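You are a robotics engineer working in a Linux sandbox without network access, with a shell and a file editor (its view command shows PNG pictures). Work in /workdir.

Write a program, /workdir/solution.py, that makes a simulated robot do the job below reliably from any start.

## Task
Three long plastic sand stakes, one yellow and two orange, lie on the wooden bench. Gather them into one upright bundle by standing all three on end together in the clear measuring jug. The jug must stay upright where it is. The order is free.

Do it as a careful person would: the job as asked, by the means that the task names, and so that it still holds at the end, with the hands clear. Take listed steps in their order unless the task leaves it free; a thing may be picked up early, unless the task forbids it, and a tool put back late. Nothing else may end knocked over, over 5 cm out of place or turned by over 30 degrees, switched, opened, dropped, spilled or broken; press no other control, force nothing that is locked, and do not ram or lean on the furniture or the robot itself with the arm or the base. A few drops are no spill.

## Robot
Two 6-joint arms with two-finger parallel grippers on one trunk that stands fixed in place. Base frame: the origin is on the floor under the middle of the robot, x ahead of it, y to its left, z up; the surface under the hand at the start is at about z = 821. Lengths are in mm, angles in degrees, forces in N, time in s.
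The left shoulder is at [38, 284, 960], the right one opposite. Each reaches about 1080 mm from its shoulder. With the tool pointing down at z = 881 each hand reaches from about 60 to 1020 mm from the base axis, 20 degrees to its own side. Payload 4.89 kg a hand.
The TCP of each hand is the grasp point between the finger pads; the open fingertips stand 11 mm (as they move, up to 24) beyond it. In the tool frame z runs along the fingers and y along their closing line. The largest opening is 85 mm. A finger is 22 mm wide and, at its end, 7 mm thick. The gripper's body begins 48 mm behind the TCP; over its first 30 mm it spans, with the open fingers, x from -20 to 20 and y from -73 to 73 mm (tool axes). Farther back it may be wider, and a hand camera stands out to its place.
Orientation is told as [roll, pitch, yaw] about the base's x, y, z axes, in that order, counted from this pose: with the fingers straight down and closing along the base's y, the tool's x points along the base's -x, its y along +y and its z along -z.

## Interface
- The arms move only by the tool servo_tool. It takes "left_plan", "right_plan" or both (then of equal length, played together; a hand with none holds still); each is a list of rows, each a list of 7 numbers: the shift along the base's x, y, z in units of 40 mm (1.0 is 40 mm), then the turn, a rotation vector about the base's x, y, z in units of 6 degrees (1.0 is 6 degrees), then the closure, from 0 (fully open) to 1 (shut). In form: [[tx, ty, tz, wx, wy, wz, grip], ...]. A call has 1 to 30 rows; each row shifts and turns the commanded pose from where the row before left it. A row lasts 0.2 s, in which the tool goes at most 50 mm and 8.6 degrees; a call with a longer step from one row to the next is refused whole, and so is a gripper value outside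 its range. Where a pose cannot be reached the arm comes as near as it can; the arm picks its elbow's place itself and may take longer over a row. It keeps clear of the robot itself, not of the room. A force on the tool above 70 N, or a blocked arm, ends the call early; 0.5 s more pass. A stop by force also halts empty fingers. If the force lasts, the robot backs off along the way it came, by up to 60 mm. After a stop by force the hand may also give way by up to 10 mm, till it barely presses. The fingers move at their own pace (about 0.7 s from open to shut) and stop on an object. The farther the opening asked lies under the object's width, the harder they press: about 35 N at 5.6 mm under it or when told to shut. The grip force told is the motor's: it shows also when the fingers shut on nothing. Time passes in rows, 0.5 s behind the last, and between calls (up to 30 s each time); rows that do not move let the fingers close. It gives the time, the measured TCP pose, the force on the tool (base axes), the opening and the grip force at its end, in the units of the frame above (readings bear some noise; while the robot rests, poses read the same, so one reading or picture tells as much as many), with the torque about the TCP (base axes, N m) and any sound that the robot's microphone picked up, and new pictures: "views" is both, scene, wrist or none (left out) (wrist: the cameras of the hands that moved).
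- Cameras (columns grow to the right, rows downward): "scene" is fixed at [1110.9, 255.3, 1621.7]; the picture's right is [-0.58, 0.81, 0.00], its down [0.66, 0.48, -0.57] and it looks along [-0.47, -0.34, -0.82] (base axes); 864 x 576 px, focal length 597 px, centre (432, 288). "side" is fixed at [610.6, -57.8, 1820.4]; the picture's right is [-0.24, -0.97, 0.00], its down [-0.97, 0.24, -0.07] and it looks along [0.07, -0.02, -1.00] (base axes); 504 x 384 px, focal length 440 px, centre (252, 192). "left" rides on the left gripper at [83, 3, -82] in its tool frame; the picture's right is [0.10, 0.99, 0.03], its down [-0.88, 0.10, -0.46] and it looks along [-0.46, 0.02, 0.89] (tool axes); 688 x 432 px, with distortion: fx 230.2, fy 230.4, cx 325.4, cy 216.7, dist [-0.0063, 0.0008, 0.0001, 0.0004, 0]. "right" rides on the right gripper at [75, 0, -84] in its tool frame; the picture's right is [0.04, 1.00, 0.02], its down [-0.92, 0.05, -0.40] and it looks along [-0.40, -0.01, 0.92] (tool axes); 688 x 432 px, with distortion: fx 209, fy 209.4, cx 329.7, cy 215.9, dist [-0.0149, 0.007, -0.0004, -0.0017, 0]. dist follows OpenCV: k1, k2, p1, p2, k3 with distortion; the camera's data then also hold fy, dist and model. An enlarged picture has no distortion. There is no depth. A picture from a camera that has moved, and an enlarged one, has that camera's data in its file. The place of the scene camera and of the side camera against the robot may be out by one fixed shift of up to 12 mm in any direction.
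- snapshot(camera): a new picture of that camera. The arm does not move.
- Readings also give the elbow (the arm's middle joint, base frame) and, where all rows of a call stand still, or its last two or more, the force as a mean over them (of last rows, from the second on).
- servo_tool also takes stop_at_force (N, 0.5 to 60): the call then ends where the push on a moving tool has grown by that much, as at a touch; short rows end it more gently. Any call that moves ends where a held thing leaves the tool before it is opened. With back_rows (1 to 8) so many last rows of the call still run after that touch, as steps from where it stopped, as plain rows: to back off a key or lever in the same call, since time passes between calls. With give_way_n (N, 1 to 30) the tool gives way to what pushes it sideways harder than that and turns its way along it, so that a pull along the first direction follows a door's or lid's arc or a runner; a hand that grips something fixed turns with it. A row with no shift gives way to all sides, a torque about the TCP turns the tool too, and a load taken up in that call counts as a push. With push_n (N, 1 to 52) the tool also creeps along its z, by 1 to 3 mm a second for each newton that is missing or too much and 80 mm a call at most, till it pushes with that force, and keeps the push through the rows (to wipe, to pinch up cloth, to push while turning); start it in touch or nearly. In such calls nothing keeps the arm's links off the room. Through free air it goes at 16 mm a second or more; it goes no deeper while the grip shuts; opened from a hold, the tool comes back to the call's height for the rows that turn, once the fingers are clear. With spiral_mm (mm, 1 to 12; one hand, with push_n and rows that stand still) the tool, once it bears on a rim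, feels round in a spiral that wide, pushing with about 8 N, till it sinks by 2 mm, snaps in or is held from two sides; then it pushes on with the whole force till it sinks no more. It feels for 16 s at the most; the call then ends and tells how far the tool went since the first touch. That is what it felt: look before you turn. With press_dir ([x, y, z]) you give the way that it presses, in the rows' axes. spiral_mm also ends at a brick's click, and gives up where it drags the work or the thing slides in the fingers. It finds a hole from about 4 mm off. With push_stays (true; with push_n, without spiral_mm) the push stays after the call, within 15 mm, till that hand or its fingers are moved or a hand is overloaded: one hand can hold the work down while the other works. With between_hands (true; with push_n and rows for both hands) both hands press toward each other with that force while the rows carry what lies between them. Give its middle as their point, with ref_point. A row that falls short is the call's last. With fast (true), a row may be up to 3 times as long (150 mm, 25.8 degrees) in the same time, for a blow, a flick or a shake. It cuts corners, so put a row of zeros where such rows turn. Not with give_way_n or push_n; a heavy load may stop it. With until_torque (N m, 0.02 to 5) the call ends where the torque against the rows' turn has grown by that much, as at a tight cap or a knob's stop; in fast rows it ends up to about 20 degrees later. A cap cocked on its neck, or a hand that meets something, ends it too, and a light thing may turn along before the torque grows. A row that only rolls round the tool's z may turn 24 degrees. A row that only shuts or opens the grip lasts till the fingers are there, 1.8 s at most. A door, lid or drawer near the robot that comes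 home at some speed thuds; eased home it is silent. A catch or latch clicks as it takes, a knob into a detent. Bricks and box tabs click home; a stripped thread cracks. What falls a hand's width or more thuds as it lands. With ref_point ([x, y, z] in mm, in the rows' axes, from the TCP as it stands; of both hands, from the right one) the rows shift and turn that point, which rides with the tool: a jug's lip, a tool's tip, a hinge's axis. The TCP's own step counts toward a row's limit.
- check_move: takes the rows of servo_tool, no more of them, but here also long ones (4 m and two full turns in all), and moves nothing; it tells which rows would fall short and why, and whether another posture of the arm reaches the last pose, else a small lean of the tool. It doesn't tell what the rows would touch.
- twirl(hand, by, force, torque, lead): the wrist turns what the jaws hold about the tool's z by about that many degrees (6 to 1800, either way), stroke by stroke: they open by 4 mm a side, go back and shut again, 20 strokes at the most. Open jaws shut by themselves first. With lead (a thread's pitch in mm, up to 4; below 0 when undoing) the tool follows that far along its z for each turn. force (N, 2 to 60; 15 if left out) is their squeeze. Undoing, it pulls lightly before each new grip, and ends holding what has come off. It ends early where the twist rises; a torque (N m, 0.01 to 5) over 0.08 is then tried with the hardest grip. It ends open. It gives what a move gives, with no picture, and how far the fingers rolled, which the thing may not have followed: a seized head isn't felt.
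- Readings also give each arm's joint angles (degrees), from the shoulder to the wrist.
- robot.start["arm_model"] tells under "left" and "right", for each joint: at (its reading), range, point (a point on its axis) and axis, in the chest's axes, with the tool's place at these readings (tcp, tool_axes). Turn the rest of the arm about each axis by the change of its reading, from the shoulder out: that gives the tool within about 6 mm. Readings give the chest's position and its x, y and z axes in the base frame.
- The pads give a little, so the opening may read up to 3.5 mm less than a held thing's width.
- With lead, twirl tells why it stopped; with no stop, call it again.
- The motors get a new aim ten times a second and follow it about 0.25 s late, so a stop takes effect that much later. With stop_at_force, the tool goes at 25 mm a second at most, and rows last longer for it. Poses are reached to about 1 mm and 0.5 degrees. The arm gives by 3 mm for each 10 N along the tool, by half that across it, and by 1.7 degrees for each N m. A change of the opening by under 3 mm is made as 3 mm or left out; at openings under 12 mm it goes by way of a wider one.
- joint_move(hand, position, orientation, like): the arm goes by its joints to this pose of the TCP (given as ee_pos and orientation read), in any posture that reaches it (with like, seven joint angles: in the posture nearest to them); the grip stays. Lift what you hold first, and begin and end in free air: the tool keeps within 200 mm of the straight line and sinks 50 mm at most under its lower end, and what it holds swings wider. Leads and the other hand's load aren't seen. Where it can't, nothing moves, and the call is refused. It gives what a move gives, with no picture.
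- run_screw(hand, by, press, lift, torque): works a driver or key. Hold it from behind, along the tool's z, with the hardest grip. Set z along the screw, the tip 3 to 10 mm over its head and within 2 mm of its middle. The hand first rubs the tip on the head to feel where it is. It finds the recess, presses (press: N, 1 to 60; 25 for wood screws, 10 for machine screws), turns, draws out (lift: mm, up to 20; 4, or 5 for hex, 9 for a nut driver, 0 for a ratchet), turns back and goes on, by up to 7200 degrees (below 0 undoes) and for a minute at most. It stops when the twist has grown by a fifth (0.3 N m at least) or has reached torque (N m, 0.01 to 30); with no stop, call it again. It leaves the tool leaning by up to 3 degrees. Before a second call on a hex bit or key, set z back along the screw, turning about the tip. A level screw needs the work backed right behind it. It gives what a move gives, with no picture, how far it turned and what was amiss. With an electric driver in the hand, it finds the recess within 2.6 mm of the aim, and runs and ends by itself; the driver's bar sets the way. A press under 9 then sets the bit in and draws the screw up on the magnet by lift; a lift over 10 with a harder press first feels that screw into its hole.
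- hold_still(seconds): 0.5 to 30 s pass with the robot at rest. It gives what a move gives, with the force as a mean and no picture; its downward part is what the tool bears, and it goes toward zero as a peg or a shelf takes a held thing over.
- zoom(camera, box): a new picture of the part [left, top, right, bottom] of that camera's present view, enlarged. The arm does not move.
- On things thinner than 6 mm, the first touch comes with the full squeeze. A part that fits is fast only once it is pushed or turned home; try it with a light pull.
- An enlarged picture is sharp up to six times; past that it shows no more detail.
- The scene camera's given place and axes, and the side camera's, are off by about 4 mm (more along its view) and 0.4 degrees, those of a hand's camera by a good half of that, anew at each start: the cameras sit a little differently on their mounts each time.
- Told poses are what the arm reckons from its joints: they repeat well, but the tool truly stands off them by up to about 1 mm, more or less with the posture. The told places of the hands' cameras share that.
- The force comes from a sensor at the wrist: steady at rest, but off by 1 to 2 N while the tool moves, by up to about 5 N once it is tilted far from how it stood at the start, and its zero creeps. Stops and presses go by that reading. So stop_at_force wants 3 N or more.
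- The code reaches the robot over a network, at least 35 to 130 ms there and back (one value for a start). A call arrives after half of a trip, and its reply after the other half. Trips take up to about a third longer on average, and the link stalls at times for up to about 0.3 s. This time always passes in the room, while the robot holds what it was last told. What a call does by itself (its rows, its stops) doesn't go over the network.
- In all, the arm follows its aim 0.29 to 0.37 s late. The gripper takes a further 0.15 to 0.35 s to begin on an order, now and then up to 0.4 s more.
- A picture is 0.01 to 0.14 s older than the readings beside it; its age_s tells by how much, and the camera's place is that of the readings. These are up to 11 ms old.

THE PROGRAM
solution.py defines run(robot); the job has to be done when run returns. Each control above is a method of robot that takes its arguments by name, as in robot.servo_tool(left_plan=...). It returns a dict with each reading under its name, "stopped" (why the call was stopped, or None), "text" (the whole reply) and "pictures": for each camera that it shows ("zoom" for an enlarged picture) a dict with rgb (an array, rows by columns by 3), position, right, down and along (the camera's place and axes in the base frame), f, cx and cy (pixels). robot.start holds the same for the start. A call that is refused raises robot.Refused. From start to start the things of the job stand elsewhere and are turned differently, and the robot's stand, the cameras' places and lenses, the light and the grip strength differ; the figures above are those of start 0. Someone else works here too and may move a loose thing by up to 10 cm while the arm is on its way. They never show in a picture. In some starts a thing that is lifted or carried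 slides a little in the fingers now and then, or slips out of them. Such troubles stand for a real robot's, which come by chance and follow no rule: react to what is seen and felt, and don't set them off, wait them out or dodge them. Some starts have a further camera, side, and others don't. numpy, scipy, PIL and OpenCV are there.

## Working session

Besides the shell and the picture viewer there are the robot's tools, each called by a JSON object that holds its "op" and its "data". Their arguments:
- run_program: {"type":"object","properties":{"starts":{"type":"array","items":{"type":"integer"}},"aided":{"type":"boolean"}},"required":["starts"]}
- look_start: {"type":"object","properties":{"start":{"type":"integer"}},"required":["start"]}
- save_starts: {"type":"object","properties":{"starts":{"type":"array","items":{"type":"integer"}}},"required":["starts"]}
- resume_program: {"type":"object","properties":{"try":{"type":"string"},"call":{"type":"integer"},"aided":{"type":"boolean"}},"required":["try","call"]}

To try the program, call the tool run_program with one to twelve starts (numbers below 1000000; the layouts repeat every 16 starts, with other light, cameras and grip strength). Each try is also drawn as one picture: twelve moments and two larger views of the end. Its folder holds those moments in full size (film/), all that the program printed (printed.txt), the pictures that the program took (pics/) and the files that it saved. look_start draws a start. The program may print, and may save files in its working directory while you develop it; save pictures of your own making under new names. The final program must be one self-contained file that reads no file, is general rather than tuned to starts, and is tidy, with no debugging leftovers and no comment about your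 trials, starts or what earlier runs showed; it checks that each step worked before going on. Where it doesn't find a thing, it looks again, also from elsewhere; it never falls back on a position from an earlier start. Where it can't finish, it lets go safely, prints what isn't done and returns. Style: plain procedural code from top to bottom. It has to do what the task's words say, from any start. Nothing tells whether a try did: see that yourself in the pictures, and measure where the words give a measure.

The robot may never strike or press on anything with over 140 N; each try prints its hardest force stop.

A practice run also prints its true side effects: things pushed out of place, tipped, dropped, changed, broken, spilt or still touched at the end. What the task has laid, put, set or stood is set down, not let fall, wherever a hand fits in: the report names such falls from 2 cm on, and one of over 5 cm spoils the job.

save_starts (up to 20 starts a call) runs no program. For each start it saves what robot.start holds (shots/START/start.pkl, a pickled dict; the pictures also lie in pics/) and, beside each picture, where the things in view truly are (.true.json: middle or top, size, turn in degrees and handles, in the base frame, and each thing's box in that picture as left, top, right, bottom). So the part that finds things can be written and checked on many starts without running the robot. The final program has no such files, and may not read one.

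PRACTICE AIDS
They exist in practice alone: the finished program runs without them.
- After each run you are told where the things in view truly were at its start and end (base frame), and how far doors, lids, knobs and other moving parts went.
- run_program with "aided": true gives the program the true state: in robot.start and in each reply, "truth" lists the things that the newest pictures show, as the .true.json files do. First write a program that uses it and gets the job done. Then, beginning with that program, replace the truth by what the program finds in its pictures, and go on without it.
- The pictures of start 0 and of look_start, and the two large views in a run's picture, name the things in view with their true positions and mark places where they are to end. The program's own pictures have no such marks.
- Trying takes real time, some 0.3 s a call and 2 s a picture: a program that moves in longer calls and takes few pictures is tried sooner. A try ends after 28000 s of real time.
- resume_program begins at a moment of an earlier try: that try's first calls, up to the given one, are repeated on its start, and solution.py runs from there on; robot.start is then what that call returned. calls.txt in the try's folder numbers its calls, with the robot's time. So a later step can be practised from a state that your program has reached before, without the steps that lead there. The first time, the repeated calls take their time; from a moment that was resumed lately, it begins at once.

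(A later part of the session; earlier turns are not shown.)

```bash
cd /workdir && cat parts/3_act.py parts/9_dev.py build.sh
```

```text
# ---------------------------------------------------------------- moving

def tool_pose(world, hand):
    now = world["now"]
    axes = Rotation.from_euler("xyz", now[hand + "_orientation"], degrees=True).as_matrix()
    return np.array(now[hand + "_ee_pos"], float), axes @ np.diag([-1.0, 1.0, -1.0])


def rows_for(world, hand, path, step):
    """The servo rows that take a hand through these poses."""
    rows, last = [], tool_pose(world, hand)
    for goal in path:
        for pose in zip(*between(hand, last, goal, step)):
            shift, spin = pose[0] - last[0], Rotation.from_matrix(pose[1] @ last[1].T).as_rotvec(degrees=True)
            parts = int(np.ceil(max(np.linalg.norm(shift) / 48, np.linalg.norm(spin) / 8.4) - 0.001))
            rows += [np.append(shift / 40, spin / 6) / parts for _ in range(parts)]
            last = pose
    return rows


def move(world, paths, step=36.0, rest=1, **options):
    """Take each hand through its poses. True if all of them got to the end."""
    plans = {hand: rows_for(world, hand, path, step) for hand, path in paths.items()}
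    count = max(map(len, plans.values())) + rest
    for hand, rows in plans.items():
        closure = float(np.clip(1 - world["gap"][hand] / FULL_GAP, 0, 1))
        plans[hand] = [row.tolist() + [closure] for row in rows + [np.zeros(6)] * (count - len(rows))]
    for first in range(0, count, 30):
        part = {hand + "_plan": rows[first:first + 30] for hand, rows in plans.items()}
        world["now"] = world["robot"].servo_tool(**part, **options)
        if world["now"]["stopped"]:
            return False
    return all(np.linalg.norm(tool_pose(world, hand)[0] - path[-1][0]) < 8 for hand, path in paths.items() if path)


def set_gap(world, hand, gap):
    """Open or close the fingers, and give the opening at which they come to rest."""
    world["gap"][hand] = gap
    for rest in (6, 4, 4):
        move(world, {hand: []}, rest=rest)
        if abs(finger_gap(world, hand) - gap) < 3 or (gap == 0 and world["now"][hand + "_grasp_force"] > 10):
            break
    return finger_gap(world, hand)


def finger_gap(world, hand):
    return world["now"][hand + "_finger_gap"]


def feel_down(world, hand, by):
    """Lower the tool slowly by this much at most. True if it touched something."""
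    point, axes = tool_pose(world, hand)
    move(world, {hand: [(point - by * UP, axes)]}, step=1.2, stop_at_force=4)
    return bool(world["now"]["stopped"])


def follow(world, hand, path):
    return bool(path) and move(world, {hand: path})


def rise(world, hand):
    """Take a hand straight up, till it is above everything on the bench."""
    pose = tool_pose(world, hand)
    missing = world["bench"] + 340 * world["size"] - pose[0][2]
    if missing > 30:
        move(world, {hand: [raised(hand, pose, min(missing, 70)), raised(hand, pose, missing)]})


def withdraw(world):
    """Both hands to where they wait, open."""
    for hand in HANDS:
        rise(world, hand)
        world["gap"][hand] = FULL_GAP
    world["watched"] = world["jug"]["foot"]
    move(world, {hand: [watch_pose(world, hand)] for hand in HANDS})


# ---------------------------------------------------------------- looking

def view_of(world, picture, camera):
    shift = world["shifts"].get(camera, np.zeros(3))
    if camera in HANDS:
        shift = tool_pose(world, camera)[1] @ shift
    bare_strip = lattice(np.arange(700, 880, 12), np.arange(-600, 600, 12), [world["bench"]])
    return analyse(dict(picture, position=picture["position"] + shift), bare_strip)


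def look(world, camera):
    return view_of(world, world["robot"].snapshot(camera=camera)["pictures"][camera], camera)


def look_closely(world, camera, point, radius):
    """An enlarged view of the space around a point; the plain view if the point is outside it."""
    wide = look(world, camera)
    pixels = project(wide, point + radius * np.array([wide["right"], -wide["right"], wide["down"], -wide["down"]]))
    low, high = (np.clip(corner, 0, wide["lit"].shape[::-1]).astype(int) for corner in (pixels.min(0), pixels.max(0)))
    if np.min(high - low) < 30:
        return wide
    reply = world["robot"].zoom(camera=camera, box=low.tolist() + high.tolist())
    return view_of(world, reply["pictures"]["zoom"], camera)


def look_at_jug(world, cameras):
    return [look_closely(world, camera, world["jug"]["foot"] + 90 * UP, 170) for camera in cameras]


def look_around(world):
    """Views of the whole bench, from other places each time: those of the hands, and those of the fixed camera."""
    forward, sideways, pitch = ((660, -60, 20), (700, 0, 8), (780, 60, 14))[world["surveys"] % 3]
    world["surveys"] += 1
    for hand in HANDS:
        if world["jug"]:
            rise(world, hand)
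        world["gap"][hand] = FULL_GAP
    views, fixed = [], []
    for places in ((440, -130), (130, -440)):
        move(world, {hand: [within_reach(hand, aimed((forward, y + sideways, world["bench"] + 320), pitch, 0))]
                     for hand, y in zip(HANDS, places)})
        views += [look(world, hand) for hand in HANDS]
        fixed.append(look(world, "scene"))
    return views, fixed


def calibrate(world):
    """Find how the cameras sit, and the height of the bench."""
    pictures = world["now"]["pictures"]
    for hand in HANDS:
        world["shifts"][hand] = find_mount_shift(pictures[hand], tool_pose(world, hand))
    views = look_around(world)[0]
    world["bench"] = find_bench_height(views, world["bench"] - 160, world["bench"] + 130)
    world["shifts"]["scene"] = find_camera_shift(view_of(world, pictures["scene"], "scene"), views, world["bench"])


def unaccounted(world):
    """The colours of the stakes that are known neither to stand in the jug nor to lie on the bench."""
    return list((Counter(COLOURS) - Counter(stake["colour"] for stake in world["standing"] + world["lying"])).elements())


def survey(world):
    """Find the stakes that lie on the bench."""
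    views, fixed = look_around(world)
    world["views"], world["lying"] = views + fixed, []
    for colour, count in Counter(unaccounted(world)).items():
        world["lying"] += find_lying(world["views"], colour, count, world["bench"], world["size"], world["sized"])
    if world["lying"] and not world["sized"]:
        world["size"], world["sized"] = float(np.mean([stake["size"] for stake in world["lying"]])), True


def check_jug(world, views):
    """See whether the jug and the stakes in it are where they were, and note where they are now.
    False if the jug doesn't show."""
    old = world["jug"]
    jug = find_jug(views, world["bench"], old["size"], old["foot"])
    if jug["strength"] < 0.2:
        return False
    moved = np.linalg.norm(jug["foot"] - old["foot"]) > 7
    if moved or len(views) > 2:
        world["jug"] = dict(jug, handle=find_handle(views, jug))
    stakes = [dict(stake, pose=(stake["pose"][0] + moved * (jug["foot"] - old["foot"]), stake["pose"][1]))
              for stake in world["standing"]]
    world["standing"] = [stake for stake in stakes if still_there(views, stake)]
    for stake in stakes:
        if not still_there(views, stake):
            stake = find_standing(views, jug, stake["colour"], world["size"], world["standing"])
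            world["standing"] += [stake] if stake["match"] > 0.42 else []
    return True


def inspect_jug(world):
    """Withdraw both hands and check the jug, also for stakes that have slipped into it. False if it doesn't show."""
    withdraw(world)
    views = look_at_jug(world, HANDS + ("scene",))
    if not check_jug(world, views):
        return False
    for colour in unaccounted(world):
        stake = find_standing(views, world["jug"], colour, world["size"], world["standing"])
        world["standing"] += [stake] if stake["match"] > 0.66 else []
    return True


def take_stock(world):
    """Find everything anew. False if the jug doesn't show from any of the places tried."""
    for _ in range(3):
        survey(world)
        if world["jug"] and inspect_jug(world):
            return True
        world["jug"] = find_jug(world["views"], world["bench"], world["size"])
        if inspect_jug(world):
            return True
    return False


def measure_hold(world, hand, held, views, rolls=(0,)):
    """How the stake sits in the fingers now, or None if the pictures don't show it there."""
    tool, pinch = tool_pose(world, hand), np.array([0.0, 0.0, 20.0])

    def slid(v):
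        swing = turn((0, 1, 0), v[3]) @ turn(UP, v[4])
        return pinch + v[:3] + swing @ (held["pose"][0] - pinch), swing @ held["pose"][1] @ turn((1, 0, 0), v[5])

    def model(v):
        return compose(tool, slid(v)), held["size"]

    def coloured(v):
        cover = stake_cover(views, held["colour"], *model(v))
        return np.mean(cover[0] / (cover[1] + 50)) - 0.001 * abs(v[3])
    sag = max(range(-90, 91, 3), key=lambda a: coloured(np.array([0, 0, 0, a, 0, 0]))) if len(views) > 1 else 0
    values, match = fit_stake(views, held["colour"], model, [np.array([0, 0, 0, sag, 0, roll]) for roll in rolls],
                              (3, 1, 2, 2, 1, 2), (0.001, 0.01, 0.004, 0.0005, 0.01, 0.02))
    return dict(held, pose=slid(values), match=match) if match > 0.5 else None


# ---------------------------------------------------------------- the steps of the job

def pick_up(world, plan):
    """Close the fingers on the stake. Gives it as it sits in the hand, or None with the fingers open."""
    hand, grip, stake = plan["hand"], plan["grip"], plan["stake"]
    planned = grasp_pose(hand, stake, grip, world["bench"])
    world["gap"][hand] = PICK_GAP
    way = route(world, hand, tool_pose(world, hand), raised(hand, planned, 70), hand_balls(PICK_GAP), stake)
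    if not follow(world, hand, way):
        return None
    view = look_closely(world, hand, placed(stake["pose"], STAKE_MIDDLE * stake["size"]), 130)
    seen = fit_lying([view], stake["colour"], [stake["place"]], world["bench"], world["size"], False)
    if seen["match"] < 0.55 or not same_place(seen, stake, 20) or abs(seen["size"] / world["size"] - 1) > 0.1:
        print("The", stake["colour"], "stake is not where it was.")
        return None
    point, axes = grasp_pose(hand, seen, grip, world["bench"])
    twist = twist_of(hand, planned)
    point, axes = twisted(hand, point, axes[:, 2], twist + (twist_of(hand, (point, axes)) - twist + 180) % 360 - 180)
    if not move(world, {hand: [(point + 30 * UP, axes), (point + 3 * UP, axes)]}, stop_at_force=5):
        return None
    floor = world["bench"]
    if feel_down(world, hand, 18):
        floor = tool_pose(world, hand)[0][2] - fingertip_drop(axes, finger_gap(world, hand)) - 0.5
    move(world, {hand: [(np.append(point[:2], floor + grip_height(axes, seen["size"])), axes)]})
    width = set_gap(world, hand, 0) / seen["size"]
    expected = in_hand(dict(seen, pose=lying_pose(*seen["place"], floor, seen["size"])), tool_pose(world, hand))
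    held = measure_hold(world, hand, expected, [look(world, hand)], (0,) if width < 9 else (90, -90) if width < 17 else (180,))
    if not held or not 2 < width < 25 or np.linalg.norm(held["pose"][0] - expected["pose"][0]) > 20:
        print("The fingers missed the", stake["colour"], "stake.")
        set_gap(world, hand, PICK_GAP)
        return None
    return held


def holding(world, hand):
    return finger_gap(world, hand) > 1.5


def carry(world, hand, held, goal):
    """Take the stake to a pose by a clear way. True if it is still in the fingers there."""
    return follow(world, hand, carry_route(world, hand, tool_pose(world, hand), goal, held)) and holding(world, hand)


def lay_down(world, hand, held, pose):
    """Take the held stake to the bench, set it down and let go."""
    if tool_pose(world, hand)[0][2] > pose[0][2] + 60:
        carry(world, hand, held, raised(hand, pose, 40))
    if holding(world, hand):
        point, axes = tool_pose(world, hand)
        if move(world, {hand: [(np.append(point[:2], pose[0][2] + 8), axes)]}, stop_at_force=5):
            feel_down(world, hand, 16)
        set_gap(world, hand, PICK_GAP)


def lower_into_jug(world, hand, release):
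    """Lower the stake till it meets something. True if that is the floor of the jug."""
    _, above, (point, axes) = release
    slope = (above[0] - point) / (above[0] - point)[2]
    if move(world, {hand: [(point + 18 * slope + 5 * slope * (1, 1, 0), axes), (point + 10 * UP, axes)]}, stop_at_force=4):
        feel_down(world, hand, 24)
    foot = world["jug"]["foot"]
    jug = find_jug(look_at_jug(world, (other_hand(hand), "scene")), world["bench"], world["jug"]["size"], foot)
    in_place = jug["strength"] < 0.2 or np.linalg.norm(jug["foot"] - foot) < 15
    return in_place and tool_pose(world, hand)[0][2] < point[2] + 9


def stand_in_jug(world, hand, held):
    """Check stake and jug, stand the stake on the jug's floor and let go. If that can't be done,
    gives the stake as it is still held; else None."""
    watchers = other_hand(hand), "scene"
    for tries_left in (2, 1, 0):
        start = tool_pose(world, hand)
        middle = placed(compose(start, held["pose"]), STAKE_MIDDLE * held["size"])
        seen = measure_hold(world, hand, held, [look(world, hand)] + [look_closely(world, camera, middle, 170) for camera in watchers])
        release = seen and check_jug(world, look_at_jug(world, watchers)) and plan_release(world, hand, seen, start)
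        held = seen or held
        if not release:
            break
        above = release[1]
        direct = path_clearance(world, hand, [start, above], hand_balls(24, held)) > 4
        if not (move(world, {hand: [above]}, step=20.0) if direct else carry(world, hand, held, above)):
            break
        arrived = lower_into_jug(world, hand, release)
        point, axes = tool_pose(world, hand)
        if not holding(world, hand) or arrived or (not tries_left and 9 < point[2] - release[2][0][2] < 40):
            if holding(world, hand):
                world["standing"].append(dict(held, pose=compose((point, axes), held["pose"]), doubt=0.0))
            set_gap(world, hand, finger_gap(world, hand) + 13)
            move(world, {hand: [(point - 45 * axes[:, 2] + 15 * UP, axes)]}, step=8.0)
            return None
        print("The", held["colour"], "stake didn't reach the floor of the jug.")
        move(world, {hand: [above, show_pose(hand, above)]}, step=14.0)
    return held if holding(world, hand) else None


def carry_out(world, plan):
    """Do what the plan says, and end with an empty hand."""
    hand, held = plan["hand"], pick_up(world, plan)
    if not held:
        return
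    world["lying"] = [stake for stake in world["lying"] if stake is not plan["stake"]]
    source = tool_pose(world, hand)
    if move(world, {hand: [raised(hand, source, 40)]}, step=14.0) and carry(world, hand, held, plan["goal"]):
        if "lay" in plan:
            source = plan["lay"]
        else:
            held = stand_in_jug(world, hand, held)
    if held and holding(world, hand):
        lay_down(world, hand, held, source)
    elif held:
        print("The", held["colour"], "stake slipped out of the fingers.")


def gather(world):
    """Work till all stakes stand in the jug, or nothing more can be done."""
    calibrate(world)
    jug_found, idle_rounds = take_stock(world), 0
    for _ in range(18):
        count = len(world["standing"])
        if not jug_found or count == len(COLOURS) or idle_rounds == 3:
            break
        plan = plan_next(world)
        idle_rounds = 0 if plan else idle_rounds + 1
        if plan:
            carry_out(world, plan)
            if len(world["standing"]) > count and inspect_jug(world):
                continue
            world["misses"].append((plan["hand"], grasp_pose(plan["hand"], plan["stake"], plan["grip"], world["bench"])[0]))
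        jug_found = take_stock(world)
    return jug_found


def run(robot):
    start = robot.start
    world = {"robot": robot, "now": start, "gap": dict.fromkeys(HANDS, FULL_GAP), "shifts": {}, "surveys": 0,
             "bench": np.mean([start[hand + "_ee_pos"][2] for hand in HANDS]) - 270, "size": 1.0, "sized": False,
             "jug": None, "lying": [], "standing": [], "misses": []}
    try:
        if not gather(world):
            print("Not done: the jug was not found.")
    except robot.Refused as refusal:
        print("The robot refused a call:", refusal)
    left = len(COLOURS) - len(world["standing"])
    print(f"Not done: {left} of the stakes are not in the jug." if left else "All three stakes stand in the jug.")


# ======== DEV
import time as _time, pickle as _pickle
np.set_printoptions(precision=1, suppress=True, linewidth=200)
_W = {}
_LOG = []
def _log(*a):
    t = _W['w']['now']['time'] if 'w' in _W else 0
    with open('log.txt', 'a') as f: print('[%d %.0fs]' % (len(_LOG), t), *a, file=f)
def _truth():
    for r in _LOG[::-1]:
        if r[2].get('truth'):
            return ' '.join('%s%s y%s t%s' % (t['name'][-5:], [int(c) for c in t.get('centre', t.get('top'))], t['yaw'], t.get('tilt')) for t in r[2]['truth'] if t['name'] in ('sand stake', 'jug'))
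    return ''
def _st(s):
    return '%s mid%s yaw%.0f lean%.1f s%.3f m%.2f' % (s['colour'], placed(s['pose'], STAKE_MIDDLE * s['size']), bearing(s['pose'][1][:, 0]), np.degrees(np.arccos(-s['pose'][1][2, 0])), s['size'], s['match'])
def _wrap(name, show):
    f = globals()[name]
    def g(*a, **k):
        if a and isinstance(a[0], dict) and 'robot' in a[0]: _W.setdefault('w', a[0])
        t = _time.process_time(); r = f(*a, **k); s = show(r, *a, **k)
        if s: _log(name, s, '(%.1f)' % (_time.process_time() - t))
        return r
    globals()[name] = g
_wrap('find_jug', lambda r, *a: '%s s%.3f str%.2f lead%.2f' % (r['foot'], r['size'], r['strength'], r.get('lead', 0)))
_wrap('fit_lying', lambda r, *a: r['match'] > 0.5 and _st(r))
_wrap('find_standing', lambda r, *a: _st(r))
_wrap('check_jug', lambda r, w, *a: '%s %s' % (r, ' | '.join(map(_st, w['standing']))) + '\n     TRUE ' + _truth())
_wrap('calibrate', lambda r, w: '%s bench %.1f' % (w['shifts'], w['bench']))
_wrap('lower_into_jug', lambda r, w, h, rel: '%s cost %.1f dz %.1f' % (r, rel[0], tool_pose(w, h)[0][2] - rel[2][0][2]) + '\n     TRUE ' + _truth())
_wrap('survey', lambda r, w: 'bench %.1f size %.3f lying %d' % (w['bench'], w['size'], len(w['lying'])))
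_wrap('plan_next', lambda r, w: r and '%s %s %s cost %.1f/%.1f %s' % (r['hand'], r['stake']['place'], r['grip'], r['grasp cost'], r['cost'], 'LAY' if 'lay' in r else '') or 'NONE')
_wrap('measure_hold', lambda r, w, h, held, *a: (r and 'd%s axis %s rib %s gap %.1f %s' % (r['pose'][0] - held['pose'][0], np.degrees(r['pose'][1][:, 0] - held['pose'][1][:, 0]), r['pose'][1][:, 2], finger_gap(w, h), _st(dict(r, pose=compose(tool_pose(w, h), r['pose'])))) or 'NONE') + '\n     TRUE ' + _truth())
_wrap('feel_down', lambda r, w, h, *a: '%s %s F%s' % (r, w['now'][h + '_ee_pos'], w['now'][h + '_force']))
_wrap('move', lambda r, w, paths, **k: None if r or k.get('step', 9) < 2 else 'SHORT %s %s' % (w['now']['stopped'], [(h, tool_pose(w, h)[0], p[-1][0] if p else 0, finger_gap(w, h)) for h, p in paths.items()]) + '\n     TRUE ' + _truth())
_wrap('follow', lambda r, w, h, p: None if p else 'NO PATH')
for _n in ('pick_up', 'carry'): _wrap(_n, lambda r, *a: None if r else 'FAILED')
_wrap('lay_down', lambda r, *a: 'done')
class _Rob:
    def __init__(s, r): s.r = r; s.start = r.start
    def __getattr__(s, n):
        def f(**k):
            r = getattr(s.r, n)(**k); _LOG.append((n, k, {a: b for a, b in r.items() if a != 'pictures'}))
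            snd = [l for l in r['text'].split('\n') if 'sound' in l or 'heard' in l]
            if snd: _log('SOUND', snd)
            return r
        return getattr(s.r, n) if n == 'Refused' else f
_run = run
def run(robot):
    try: _run(_Rob(robot))
    finally: _pickle.dump(_LOG, open('calls.pkl', 'wb'))
cat parts/1_see.py parts/2_plan.py parts/3_act.py > clean.py
if [ "$1" = final ]; then cp clean.py solution.py; else cat clean.py parts/9_dev.py $2 > solution.py; fi
python3 -c "import solution"
```

```bash
cd /workdir && cut -c1-250 runs/016_start0/log.txt
```

```text
[8 5s] calibrate {'left': array([ 2. , -0.3, -0.4]), 'right': array([ 4.7, -2.5, -2.1]), 'scene': array([-4.2, -4.3, -6.7])} bench 820.9 (1.6)
[16 13s] fit_lying yellow mid[ 782.6 -347.4  828.5] yaw126 lean90.0 s0.939 m0.94 (0.4)
[16 13s] fit_lying orange mid[828.8 139.  831.4] yaw46 lean90.0 s0.905 m0.91 (0.4)
[16 13s] fit_lying orange mid[699.9 170.9 833.3] yaw-99 lean90.0 s0.907 m0.89 (0.5)
[16 13s] fit_lying orange mid[ 894.1 -506.6  829. ] yaw84 lean90.0 s0.779 m0.63 (0.4)
[16 13s] survey bench 820.9 size 0.917 lying 3 (4.3)
[16 13s] find_jug [893.1 -65.3 820.9] s0.941 str0.31 lead1.46 (2.9)
[23 23s] find_jug [894.4 -65.  820.9] s0.917 str0.35 lead1.89 (0.3)
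[23 23s] check_jug True 
     TRUE stake[784, -345, 829] y126.0 t0 jug[893, -62, 826] y-179.0 tNone stake[830, 138, 829] y45.0 t0 stake[706, 171, 829] y-100.0 t0 (0.3)
[23 23s] plan_next right [ 782.6 -347.4  126.3] (-152, 0, 17) cost 7.7/9.9  (1.5)
[26 31s] fit_lying yellow mid[ 781.8 -343.9  829.3] yaw126 lean90.0 s0.953 m0.88 (0.1)
[28 37s] feel_down True [819.5, -395.4, 845.2] F[0.0, -0.5, 1.1] (0.0)
[31 41s] measure_hold d[ 2.7 -2.8 -0.4] axis [ 0.2 -0.7 -0.6] rib [ 0.3 -0.  -1. ] gap 3.5 yellow mid[ 778.9 -342.9  829.3] yaw127 lean90.6 s0.953 m0.71
     TRUE stake[782, -346, 829] y126.0 t0 jug[893, -62, 826] y-179.0 tNone stake[830, 138, 829] y45.0 t0 stake[706, 171, 829] y-100.0 t0 (0.1)
[38 48s] measure_hold d[-1.5  0.1  2.9] axis [-0.3 -0.1  1. ] rib [ 0.3 -0.  -1. ] gap 3.5 yellow mid[ 914.3 -191.2 1085.7] yaw-54 lean1.3 s0.953 m0.87
     TRUE stake[913, -191, 1088] y-55.0 t90 jug[893, -62, 826] y-179.0 tNone stake[830, 138, 829] y45.0 t0 stake[706, 171, 829] y-100.0 t0 (0.1)
[42 48s] find_jug [895.4 -65.  820.9] s0.918 str0.36 lead1.69 (0.2)
[42 48s] check_jug True 
     TRUE stake[913, -191, 1088] y-55.0 t90 jug[893, -62, 826] y-179.0 tNone stake[830, 138, 829] y45.0 t0 stake[706, 171, 829] y-100.0 t0 (0.2)
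[45 63s] feel_down True [890.4, -65.7, 983.0] F[0.4, -0.1, 1.2] (0.0)
[49 63s] find_jug [897.3 -66.1 820.9] s0.913 str0.34 lead1.34 (0.2)
[49 63s] lower_into_jug True cost 1.6 dz -3.2
     TRUE stake[912, -59, 919] y122.0 t90 jug[893, -62, 826] y-180.0 tNone stake[830, 138, 829] y45.0 t0 stake[706, 171, 829] y-100.0 t0 (0.4)
[59 73s] find_jug [894.6 -64.8 820.9] s0.921 str0.32 lead1.41 (0.3)
[59 73s] find_standing yellow mid[911.2 -55.3 916.6] yaw-90 lean2.4 s0.917 m0.85 (0.1)
[59 73s] check_jug True yellow mid[911.2 -55.3 916.6] yaw-90 lean2.4 s0.917 m0.85
     TRUE stake[909, -57, 919] y-5.0 t92 jug[893, -62, 826] y-180.0 tNone stake[830, 138, 829] y45.0 t0 stake[706, 171, 829] y-100.0 t0 (0.4)
[59 73s] plan_next left [828.8 139.   46.3] (-152, 0, 17) cost 8.0/14.9  (2.7)
[62 81s] fit_lying orange mid[832.4 136.9 829.5] yaw46 lean90.0 s0.936 m0.97 (0.1)
[64 88s] feel_down True [789.0, 91.7, 845.1] F[0.5, -1.8, 0.8] (0.0)
[67 91s] measure_hold d[ 5.6 -0.4 -4.3] axis [ 0.5 -0.2 -1.8] rib [ 0.3 -0.  -1. ] gap 3.5 orange mid[835.2 140.1 831.7] yaw46 lean91.9 s0.936 m0.91
     TRUE stake[909, -57, 919] y-5.0 t92 jug[893, -62, 826] y-180.0 tNone stake[831, 139, 829] y47.0 t0 stake[706, 171, 829] y-100.0 t0 (0.1)
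[74 99s] measure_hold d[-3.8  0.1  4.8] axis [-0.5 -0.1  1.8] rib [ 0.3 -0.  -1. ] gap 3.5 orange mid[ 876.7   70.4 1114.8] yaw147 lean0.6 s0.936 m0.81
     TRUE stake[909, -57, 919] y-5.0 t92 jug[893, -62, 826] y-180.0 tNone stake[877, 68, 1116] y160.0 t89 stake[706, 171, 829] y-100.0 t0 (0.2)
[78 99s] find_jug [891.  -70.  820.9] s0.934 str0.31 lead1.16 (0.2)
[78 99s] check_jug True yellow mid[911.2 -55.3 916.6] yaw-90 lean2.4 s0.917 m0.85
     TRUE stake[909, -57, 919] y-5.0 t92 jug[893, -62, 826] y-180.0 tNone stake[877, 68, 1116] y159.0 t89 stake[706, 171, 829] y-100.0 t0 (0.2)
[81 115s] feel_down True [856.9, -58.4, 984.1] F[-2.4, -4.5, 1.1] (0.0)
[85 115s] find_jug [891.8 -72.3 820.9] s0.925 str0.28 lead1.08 (0.2)
[85 115s] lower_into_jug True cost 4.7 dz 1.2
     TRUE stake[909, -57, 919] y-2.0 t91 jug[893, -62, 826] y-180.0 tNone stake[881, -60, 919] y168.0 t90 stake[706, 171, 829] y-100.0 t0 (0.4)
[95 124s] find_jug [894.6 -63.7 820.9] s0.920 str0.30 lead1.56 (0.3)
[95 124s] check_jug True yellow mid[911.2 -55.3 916.6] yaw-90 lean2.4 s0.917 m0.85 | orange mid[880.8 -57.9 919.8] yaw83 lean0.2 s0.936 m0.81
     TRUE stake[909, -57, 919] y-5.0 t91 jug[893, -62, 826] y-180.0 tNone stake[879, -60, 918] y-5.0 t92 stake[706, 171, 829] y-100.0 t0 (0.3)
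[95 124s] plan_next left [699.9 170.9 260.7] (-145, 0, 17) cost 9.7/9.7 LAY (6.3)
[98 138s] fit_lying orange mid[703.9 169.5 829.3] yaw-99 lean90.0 s0.923 m0.98 (0.0)
[100 144s] feel_down True [713.7, 224.0, 845.1] F[0.4, 0.8, -0.5] (0.0)
[103 148s] measure_hold d[ 0.7 -0.4 -1.2] axis [ 0.2 -0.3 -0.8] rib [ 0.3 -0.  -1. ] gap 3.5 orange mid[703.8 169.1 828.8] yaw-99 lean90.8 s0.923 m0.87
     TRUE stake[909, -57, 919] y-5.0 t91 jug[893, -62, 826] y-180.0 tNone stake[879, -60, 918] y-5.0 t92 stake[705, 171, 829] y-99.0 t0 (0.1)
[108 164s] feel_down True [692.2, -156.8, 852.5] F[-0.2, -1.1, 1.0] (0.0)
[109 167s] lay_down done (0.0)
[118 177s] fit_lying orange mid[ 715.9 -110.2  833. ] yaw60 lean90.0 s0.916 m0.94 (0.4)
[118 177s] fit_lying orange mid[1133.2 -649.1  829.4] yaw81 lean90.0 s0.920 m0.50 (0.3)
[118 177s] survey bench 820.9 size 0.917 lying 1 (1.8)
[125 182s] find_jug [894.9 -64.  820.9] s0.913 str0.31 lead1.63 (0.3)
[125 182s] check_jug True yellow mid[911.2 -55.3 916.6] yaw-90 lean2.4 s0.917 m0.85 | orange mid[880.8 -57.9 919.8] yaw83 lean0.2 s0.936 m0.81
     TRUE stake[909, -57, 919] y-5.0 t91 jug[893, -62, 826] y-180.0 tNone stake[879, -60, 918] y-5.0 t92 stake[718, -108, 829] y60.0 t0 (0.3)
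[125 182s] plan_next right [ 715.9 -110.2   60.4] (-152, 0, 10) cost 18.6/40.4  (1.1)
[129 191s] fit_lying orange mid[ 720.3 -106.6  829.4] yaw60 lean90.0 s0.944 m0.98 (0.0)
[131 198s] feel_down True [690.8, -159.1, 844.5] F[0.1, -1.0, 0.6] (0.0)
[134 201s] measure_hold d[-1.  -2.8 -9.8] axis [ 0.5 -0.7 -3.8] rib [ 0.1 -0.  -1. ] gap 3.5 orange mid[ 717.6 -107.8  832.4] yaw61 lean93.9 s0.944 m0.92
     TRUE stake[909, -57, 919] y-5.0 t91 jug[893, -62, 826] y-180.0 tNone stake[879, -60, 918] y-5.0 t92 stake[716, -107, 829] y61.0 t0 (0.1)
[142 212s] measure_hold d[-1.5 -0.2  8.8] axis [-0.4 -0.2  3. ] rib [ 0.2 -0.  -1. ] gap 3.5 orange mid[ 883.  -220.4 1125.3] yaw-88 lean1.4 s0.944 m0.89
     TRUE stake[909, -57, 919] y-5.0 t91 jug[893, -62, 826] y-180.0 tNone stake[879, -60, 918] y-5.0 t92 stake[883, -220, 1125] y-76.0 t90 (0.1)
[146 212s] find_jug [895.8 -64.9 820.9] s0.902 str0.32 lead1.16 (0.2)
[146 212s] check_jug True yellow mid[911.2 -55.3 916.6] yaw-90 lean2.4 s0.917 m0.85 | orange mid[880.8 -57.9 919.8] yaw83 lean0.2 s0.936 m0.81
     TRUE stake[909, -57, 919] y-5.0 t91 jug[893, -62, 826] y-180.0 tNone stake[879, -60, 918] y-5.0 t92 stake[883, -220, 1125] y-78.0 t90 (0.2)
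[150 228s] feel_down True [690.4, -158.6, 852.2] F[0.0, -0.7, 0.5] (0.0)
[151 230s] lay_down done (0.1)
[160 240s] fit_lying orange mid[ 715.4 -106.6  831.7] yaw61 lean90.0 s0.914 m0.93 (0.4)
[160 240s] survey bench 820.9 size 0.917 lying 1 (1.7)
[167 244s] find_jug [894.8 -64.3 820.9] s0.912 str0.31 lead1.39 (0.3)
[167 244s] check_jug True yellow mid[911.2 -55.3 916.6] yaw-90 lean2.4 s0.917 m0.85 | orange mid[880.8 -57.9 919.8] yaw83 lean0.2 s0.936 m0.81
     TRUE stake[909, -57, 919] y-5.0 t91 jug[893, -62, 826] y-180.0 tNone stake[879, -60, 918] y-5.0 t92 stake[717, -106, 829] y61.0 t0 (0.3)
[167 244s] plan_next right [ 715.4 -106.6   61.1] (-152, 180, 25) cost 23.8/38.4  (4.6)
[170 253s] fit_lying orange mid[ 719.5 -111.1  829. ] yaw61 lean90.0 s0.936 m0.98 (0.0)
[172 260s] feel_down True [687.8, -169.0, 845.4] F[0.2, -1.1, 0.8] (0.0)
[175 263s] measure_hold d[-1.3 -0.4  0.2] axis [-0.1  0.3 -0.3] rib [-0.4  0.  -0.9] gap 3.5 orange mid[ 720.9 -110.3  828.6] yaw61 lean90.3 s0.936 m0.77
     TRUE stake[909, -57, 919] y-5.0 t91 jug[893, -62, 826] y-180.0 tNone stake[879, -60, 918] y-5.0 t92 stake[718, -106, 829] y61.0 t0 (0.0)
[182 272s] measure_hold d[ 5.5 -0.3 13.5] axis [ 2.4 -0.1  4.6] rib [-0.5  0.  -0.9] gap 3.5 orange mid[ 895.5 -211.  1118.4] yaw78 lean4.6 s0.936 m0.89
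     TRUE stake[909, -57, 919] y-5.0 t91 jug[893, -62, 826] y-180.0 tNone stake[879, -60, 918] y-5.0 t92 stake[898, -213, 1117] y80.0 t94 (0.1)
[186 272s] find_jug [895.7 -64.6 820.9] s0.901 str0.32 lead1.19 (0.2)
[186 272s] check_jug True yellow mid[911.2 -55.3 916.6] yaw-90 lean2.4 s0.917 m0.85 | orange mid[880.8 -57.9 919.8] yaw83 lean0.2 s0.936 m0.81
     TRUE stake[909, -57, 919] y-5.0 t91 jug[893, -62, 826] y-180.0 tNone stake[879, -60, 918] y-5.0 t92 stake[898, -213, 1118] y80.0 t94 (0.2)
[189 287s] feel_down True [887.3, -110.1, 990.2] F[-1.0, -0.7, 1.2] (0.0)
[193 287s] find_jug [891.6 -59.4 820.9] s0.938 str0.34 lead1.42 (0.2)
[193 287s] lower_into_jug True cost 12.4 dz 0.9
     TRUE stake[911, -57, 919] y7.0 t91 jug[893, -62, 826] y-179.0 tNone stake[881, -60, 919] y7.0 t91 stake[896, -89, 919] y-111.0 t89 (0.4)
[203 299s] find_jug [895.2 -64.6 820.9] s0.911 str0.31 lead1.34 (0.3)
[203 299s] check_jug True yellow mid[911.2 -55.3 916.6] yaw-90 lean2.4 s0.917 m0.85 | orange mid[880.8 -57.9 919.8] yaw83 lean0.2 s0.936 m0.81 | orange mid[894.3 -86.6 919.3] yaw-106 lean0.3 s0.936 m0.89
     TRUE stake[909, -57, 919] y-4.0 t91 jug[893, -62, 826] y-180.0 tNone stake[879, -60, 918] y-4.0 t92 stake[892, -90, 919] y-4.0 t90 (0.3)
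```

```bash
cd /workdir && ls runs/016_start0 runs/016_start0/film
```

```text
runs/016_start0:
calls.pkl
calls.txt
film
film.png
log.txt
pics
printed.txt
solution.py

runs/016_start0/film:
00_0s.png
01_13s.png
02_48s.png
03_63s.png
04_88s.png
05_115s.png
06_145s.png
07_182s.png
08_213s.png
09_240s.png
10_287s.png
11_300s.png
```

View /workdir/runs/016_start0/film.png

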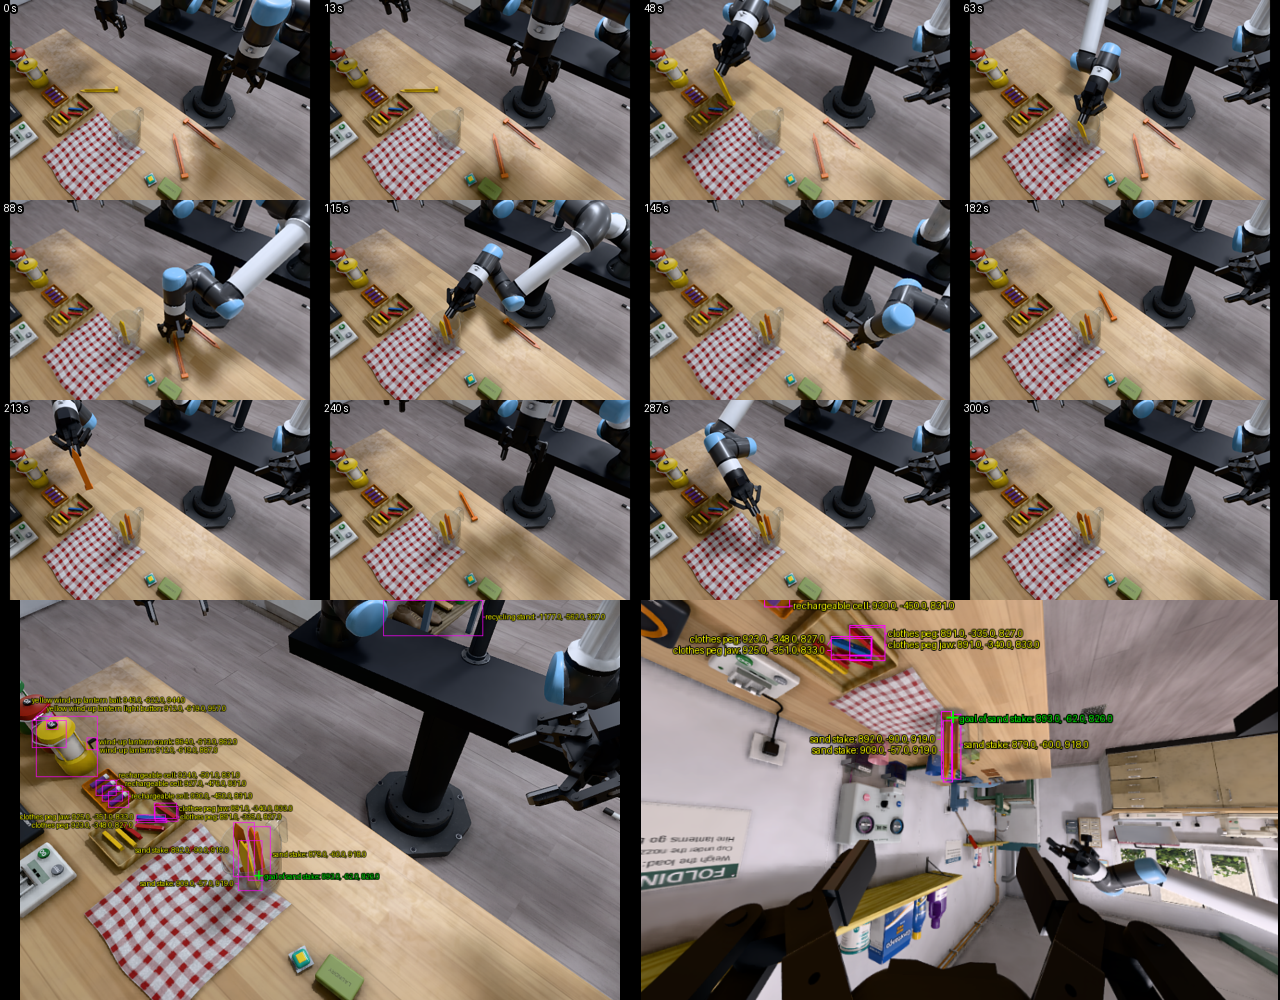

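```bash
cd /workdir && cut -c1-250 runs/016_start1/log.txt
```

```text
[8 6s] calibrate {'left': array([-3.7, -0.7,  0.3]), 'right': array([ 2.6, -2.1,  1.6]), 'scene': array([-7.7,  2.8,  0.4])} bench 854.7 (1.3)
[16 13s] fit_lying yellow mid[ 780.3 -421.7  862.4] yaw148 lean90.0 s0.934 m0.93 (0.4)
[16 13s] fit_lying orange mid[768.9 204.4 866.1] yaw-99 lean90.0 s0.934 m0.84 (0.4)
[16 13s] fit_lying orange mid[679.  235.6 866.3] yaw-95 lean90.0 s0.917 m0.85 (0.4)
[16 13s] fit_lying orange mid[ 922.8 -430.8  863.2] yaw93 lean90.0 s0.840 m0.59 (0.5)
[16 13s] survey bench 854.7 size 0.928 lying 3 (4.1)
[16 13s] find_jug [ 737.8 -150.   854.7] s0.954 str0.46 lead1.77 (2.8)
[23 24s] find_jug [ 740.4 -151.7  854.7] s0.950 str0.41 lead2.90 (0.3)
[23 24s] check_jug True 
     TRUE stake[784, -425, 859] y148.0 t0 jug[742, -150, 855] y136.0 tNone stake[775, 208, 859] y-100.0 t0 stake[685, 241, 859] y-95.0 t0 (0.3)
[23 24s] plan_next left [679.  235.6 264.7] (-152, 0, 17) cost 6.4/8.0  (1.0)
[26 32s] fit_lying orange mid[683.2 239.8 862.9] yaw-95 lean90.0 s0.938 m0.96 (0.0)
[28 39s] feel_down True [689.5, 302.7, 875.6] F[-0.6, -0.8, 0.3] (0.0)
[31 43s] measure_hold d[ 2.2 -0.1 -4.9] axis [ 0.5  0.  -1.9] rib [ 0.3 -0.  -1. ] gap 4.0 orange mid[683.3 239.1 861.6] yaw-95 lean91.9 s0.938 m0.90
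     TRUE stake[784, -425, 859] y148.0 t0 jug[742, -150, 855] y136.0 tNone stake[775, 208, 859] y-100.0 t0 stake[685, 241, 859] y-95.0 t0 (0.1)
[38 51s] measure_hold d[-3.8 -0.7  8. ] axis [-1.2 -0.1  3.8] rib [ 0.3 -0.  -0.9] gap 4.0 orange mid[ 764.5  -22.5 1114.1] yaw-3 lean2.3 s0.938 m0.83
     TRUE stake[784, -425, 859] y148.0 t0 jug[742, -150, 855] y136.0 tNone stake[775, 208, 859] y-100.0 t0 stake[769, -23, 1114] y1.0 t94 (0.2)
[42 51s] find_jug [ 739.8 -152.7  854.7] s0.952 str0.48 lead2.55 (0.2)
[42 51s] check_jug True 
     TRUE stake[784, -425, 859] y148.0 t0 jug[742, -150, 855] y136.0 tNone stake[775, 208, 859] y-100.0 t0 stake[769, -23, 1114] y1.0 t94 (0.2)
[45 65s] feel_down True [737.6, -150.0, 1015.9] F[-1.9, -1.5, 0.3] (0.0)
[49 65s] find_jug [ 739.5 -152.8  854.7] s0.951 str0.47 lead2.68 (0.2)
[49 65s] lower_into_jug True cost 0.3 dz 0.5
     TRUE stake[784, -425, 859] y148.0 t0 jug[742, -150, 855] y136.0 tNone stake[775, 208, 859] y-100.0 t0 stake[763, -152, 951] y3.0 t91 (0.4)
[59 75s] find_jug [ 739.9 -152.9  854.7] s0.948 str0.36 lead2.63 (0.3)
[59 75s] find_standing orange mid[ 778.3 -152.9  950.4] yaw180 lean9.7 s0.928 m0.95 (0.1)
[59 75s] check_jug True orange mid[ 778.3 -152.9  950.4] yaw180 lean9.7 s0.928 m0.95
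     TRUE stake[784, -425, 859] y148.0 t0 jug[742, -150, 855] y136.0 tNone stake[775, 208, 859] y-100.0 t0 stake[781, -152, 951] y-179.0 t81 (0.4)
[59 75s] plan_next left [768.9 204.4 261.1] (-152, 0, 17) cost 7.4/15.0  (1.4)
[62 84s] fit_lying orange mid[773.8 207.3 862.8] yaw-100 lean90.0 s0.948 m0.98 (0.0)
[64 91s] feel_down True [784.9, 269.9, 875.5] F[0.2, -1.0, 0.8] (0.0)
[67 95s] measure_hold d[ 5.7  1.3 -5.5] axis [ 0.6  0.5 -2.3] rib [ 0.2  0.  -1. ] gap 4.0 orange mid[772.6 203.5 862.4] yaw-100 lean92.4 s0.948 m0.91
     TRUE stake[784, -425, 859] y148.0 t0 jug[742, -150, 855] y136.0 tNone stake[775, 208, 859] y-100.0 t0 stake[781, -152, 951] y-179.0 t81 (0.1)
[69 96s] SOUND ['heard: thud']
[69 99s] move SHORT stopped in row 12 (left hand): the held thing left the tool; the commanded pose is now the measured one [('left', array([ 762.4,  181.9, 1114.3]), array([ 710.8,  -22.9, 1223.8]), 0.0)]
     TRUE stake[784, -425, 859] y148.0 t0 jug[742, -150, 855] y136.0 tNone stake[748, 163, 859] y-120.0 t0 stake[781, -152, 951] y-179.0 t81 (0.0)
[69 99s] carry FAILED (0.1)
[78 108s] fit_lying yellow mid[ 781.1 -422.4  861.6] yaw147 lean90.0 s0.928 m0.80 (0.4)
[78 108s] fit_lying orange mid[740.7 162.6 865. ] yaw-119 lean90.0 s0.921 m0.84 (0.4)
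[78 108s] fit_lying orange mid[ 926.3 -439.   860.9] yaw94 lean90.0 s0.919 m0.51 (0.5)
[78 108s] survey bench 854.7 size 0.928 lying 2 (3.5)
[85 115s] find_jug [ 741.3 -151.   854.7] s0.944 str0.37 lead2.85 (0.3)
[85 115s] check_jug True orange mid[ 778.3 -152.9  950.4] yaw180 lean9.7 s0.928 m0.95
     TRUE stake[784, -425, 859] y148.0 t0 jug[742, -150, 855] y136.0 tNone stake[748, 163, 859] y-120.0 t0 stake[781, -152, 951] y-179.0 t81 (0.3)
[85 115s] plan_next left [740.7 162.6 240.7] (-152, 180, 17) cost 7.4/14.9  (1.3)
[88 121s] fit_lying orange mid[747.  166.5 860.8] yaw-120 lean90.0 s0.941 m0.97 (0.0)
[90 128s] feel_down True [779.1, 220.6, 875.7] F[-0.3, -0.3, 0.8] (0.0)
[93 132s] measure_hold d[-1.   0.8  1.2] axis [0.  0.2 0.1] rib [-0.3  0.  -1. ] gap 4.0 orange mid[746.7 165.2 858.7] yaw-120 lean89.9 s0.941 m0.72
     TRUE stake[784, -425, 859] y148.0 t0 jug[742, -150, 855] y136.0 tNone stake[747, 162, 859] y-120.0 t0 stake[781, -152, 951] y-179.0 t81 (0.1)
[100 139s] measure_hold d[-2.3  4.4 -4.3] axis [-0.2  1.3 -0.8] rib [-0.3  0.  -1. ] gap 4.0 orange mid[ 731.7  -23.9 1153.9] yaw-111 lean1.5 s0.941 m0.69
     TRUE stake[784, -425, 859] y148.0 t0 jug[742, -150, 855] y136.0 tNone stake[735, -23, 1152] y-73.0 t90 stake[781, -152, 951] y-179.0 t81 (0.2)
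[104 139s] find_jug [ 739.7 -153.2  854.7] s0.951 str0.44 lead2.02 (0.2)
[104 139s] check_jug True orange mid[ 778.3 -152.9  950.4] yaw180 lean9.7 s0.928 m0.95
     TRUE stake[784, -425, 859] y148.0 t0 jug[742, -150, 855] y136.0 tNone stake[735, -23, 1152] y-76.0 t90 stake[781, -152, 951] y-179.0 t81 (0.2)
[107 155s] feel_down True [712.7, -149.5, 1019.3] F[-3.0, -1.3, -0.1] (0.0)
[111 155s] find_jug [ 739.6 -153.2  854.7] s0.950 str0.49 lead1.87 (0.2)
[111 155s] lower_into_jug True cost 6.9 dz 0.5
     TRUE stake[784, -425, 859] y148.0 t0 jug[742, -150, 855] y136.0 tNone stake[740, -150, 952] y58.0 t91 stake[781, -152, 951] y-179.0 t81 (0.4)
[122 170s] find_jug [ 737.2 -148.5  854.7] s0.932 str0.39 lead2.67 (0.3)
[122 170s] check_jug True orange mid[ 778.3 -152.9  950.4] yaw180 lean9.7 s0.928 m0.95 | orange mid[ 736.5 -150.5  953.6] yaw38 lean0.3 s0.941 m0.69
     TRUE stake[784, -425, 859] y148.0 t0 jug[742, -150, 855] y136.0 tNone stake[741, -148, 951] y-179.0 t90 stake[781, -152, 951] y-179.0 t81 (0.3)
[122 170s] plan_next right [ 781.1 -422.4  147. ] (-152, 180, 17) cost 12.1/22.4  (0.6)
[125 177s] pick_up FAILED (0.2)
[134 188s] fit_lying yellow mid[ 778.9 -421.9  861.5] yaw148 lean90.0 s0.930 m0.91 (0.4)
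[134 188s] survey bench 854.7 size 0.928 lying 1 (1.9)
[141 193s] find_jug [ 737.  -148.2  854.7] s0.929 str0.38 lead2.37 (0.3)
[141 193s] check_jug True orange mid[ 778.3 -152.9  950.4] yaw180 lean9.7 s0.928 m0.95 | orange mid[ 736.5 -150.5  953.6] yaw38 lean0.3 s0.941 m0.69
     TRUE stake[784, -425, 859] y148.0 t0 jug[742, -150, 855] y136.0 tNone stake[741, -148, 951] y-179.0 t90 stake[781, -152, 951] y-179.0 t81 (0.3)
[141 193s] plan_next right [ 778.9 -421.9  147.6] (-152, 0, 17) cost 28.5/37.2  (1.5)
[144 201s] fit_lying yellow mid[ 789.7 -425.5  861.9] yaw148 lean90.0 s0.891 m0.78 (0.0)
[146 208s] feel_down True [840.5, -457.8, 875.1] F[-0.4, -0.4, 2.4] (0.0)
[149 212s] measure_hold d[ 3.2 -0.7  3.3] axis [-0.4 -0.4  1.2] rib [-0.3  0.   0.9] gap 17.2 yellow mid[ 786.2 -423.5  857.9] yaw148 lean88.7 s0.891 m0.60
     TRUE stake[784, -425, 859] y148.0 t0 jug[742, -150, 855] y136.0 tNone stake[741, -148, 951] y-179.0 t90 stake[781, -152, 951] y-179.0 t81 (0.1)
[156 218s] measure_hold d[6.1 0.2 0.9] axis [ 0.4  0.  -1.3] rib [-0.3  0.   1. ] gap 4.0 yellow mid[ 710.2 -279.3 1154.5] yaw-74 lean0.4 s0.891 m0.87
     TRUE stake[711, -281, 1158] y-150.0 t90 jug[742, -150, 855] y136.0 tNone stake[741, -148, 951] y-179.0 t90 stake[781, -152, 951] y-179.0 t81 (0.2)
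[160 218s] find_jug [ 735.2 -142.9  854.7] s0.942 str0.53 lead2.39 (0.2)
[160 218s] check_jug True orange mid[ 778.3 -152.9  950.4] yaw180 lean9.7 s0.928 m0.95 | orange mid[ 736.5 -150.5  953.6] yaw38 lean0.3 s0.941 m0.69
     TRUE stake[711, -281, 1158] y-153.0 t90 jug[742, -150, 855] y136.0 tNone stake[741, -148, 951] y-179.0 t90 stake[781, -152, 951] y-179.0 t81 (0.2)
[163 234s] feel_down True [691.7, -150.0, 1017.1] F[1.4, -5.1, 0.9] (0.0)
[167 234s] find_jug [ 735.1 -143.   854.7] s0.943 str0.49 lead2.09 (0.2)
[167 234s] lower_into_jug True cost 8.5 dz -1.0
     TRUE stake[717, -152, 951] y84.0 t90 jug[742, -150, 855] y136.0 tNone stake[740, -148, 951] y179.0 t90 stake[781, -152, 951] y-179.0 t81 (0.4)
[177 245s] find_jug [ 737.4 -148.2  854.7] s0.930 str0.37 lead2.63 (0.3)
[177 245s] check_jug True orange mid[ 778.3 -152.9  950.4] yaw180 lean9.7 s0.928 m0.95 | orange mid[ 736.5 -150.5  953.6] yaw38 lean0.3 s0.941 m0.69 | yellow mid[ 716.5 -149.4  947. ] yaw13 lean0.2 s0.891 m0.87
     TRUE stake[716, -152, 951] y-179.0 t90 jug[742, -150, 855] y136.0 tNone stake[740, -148, 951] y-83.0 t90 stake[781, -152, 951] y-179.0 t81 (0.3)
```

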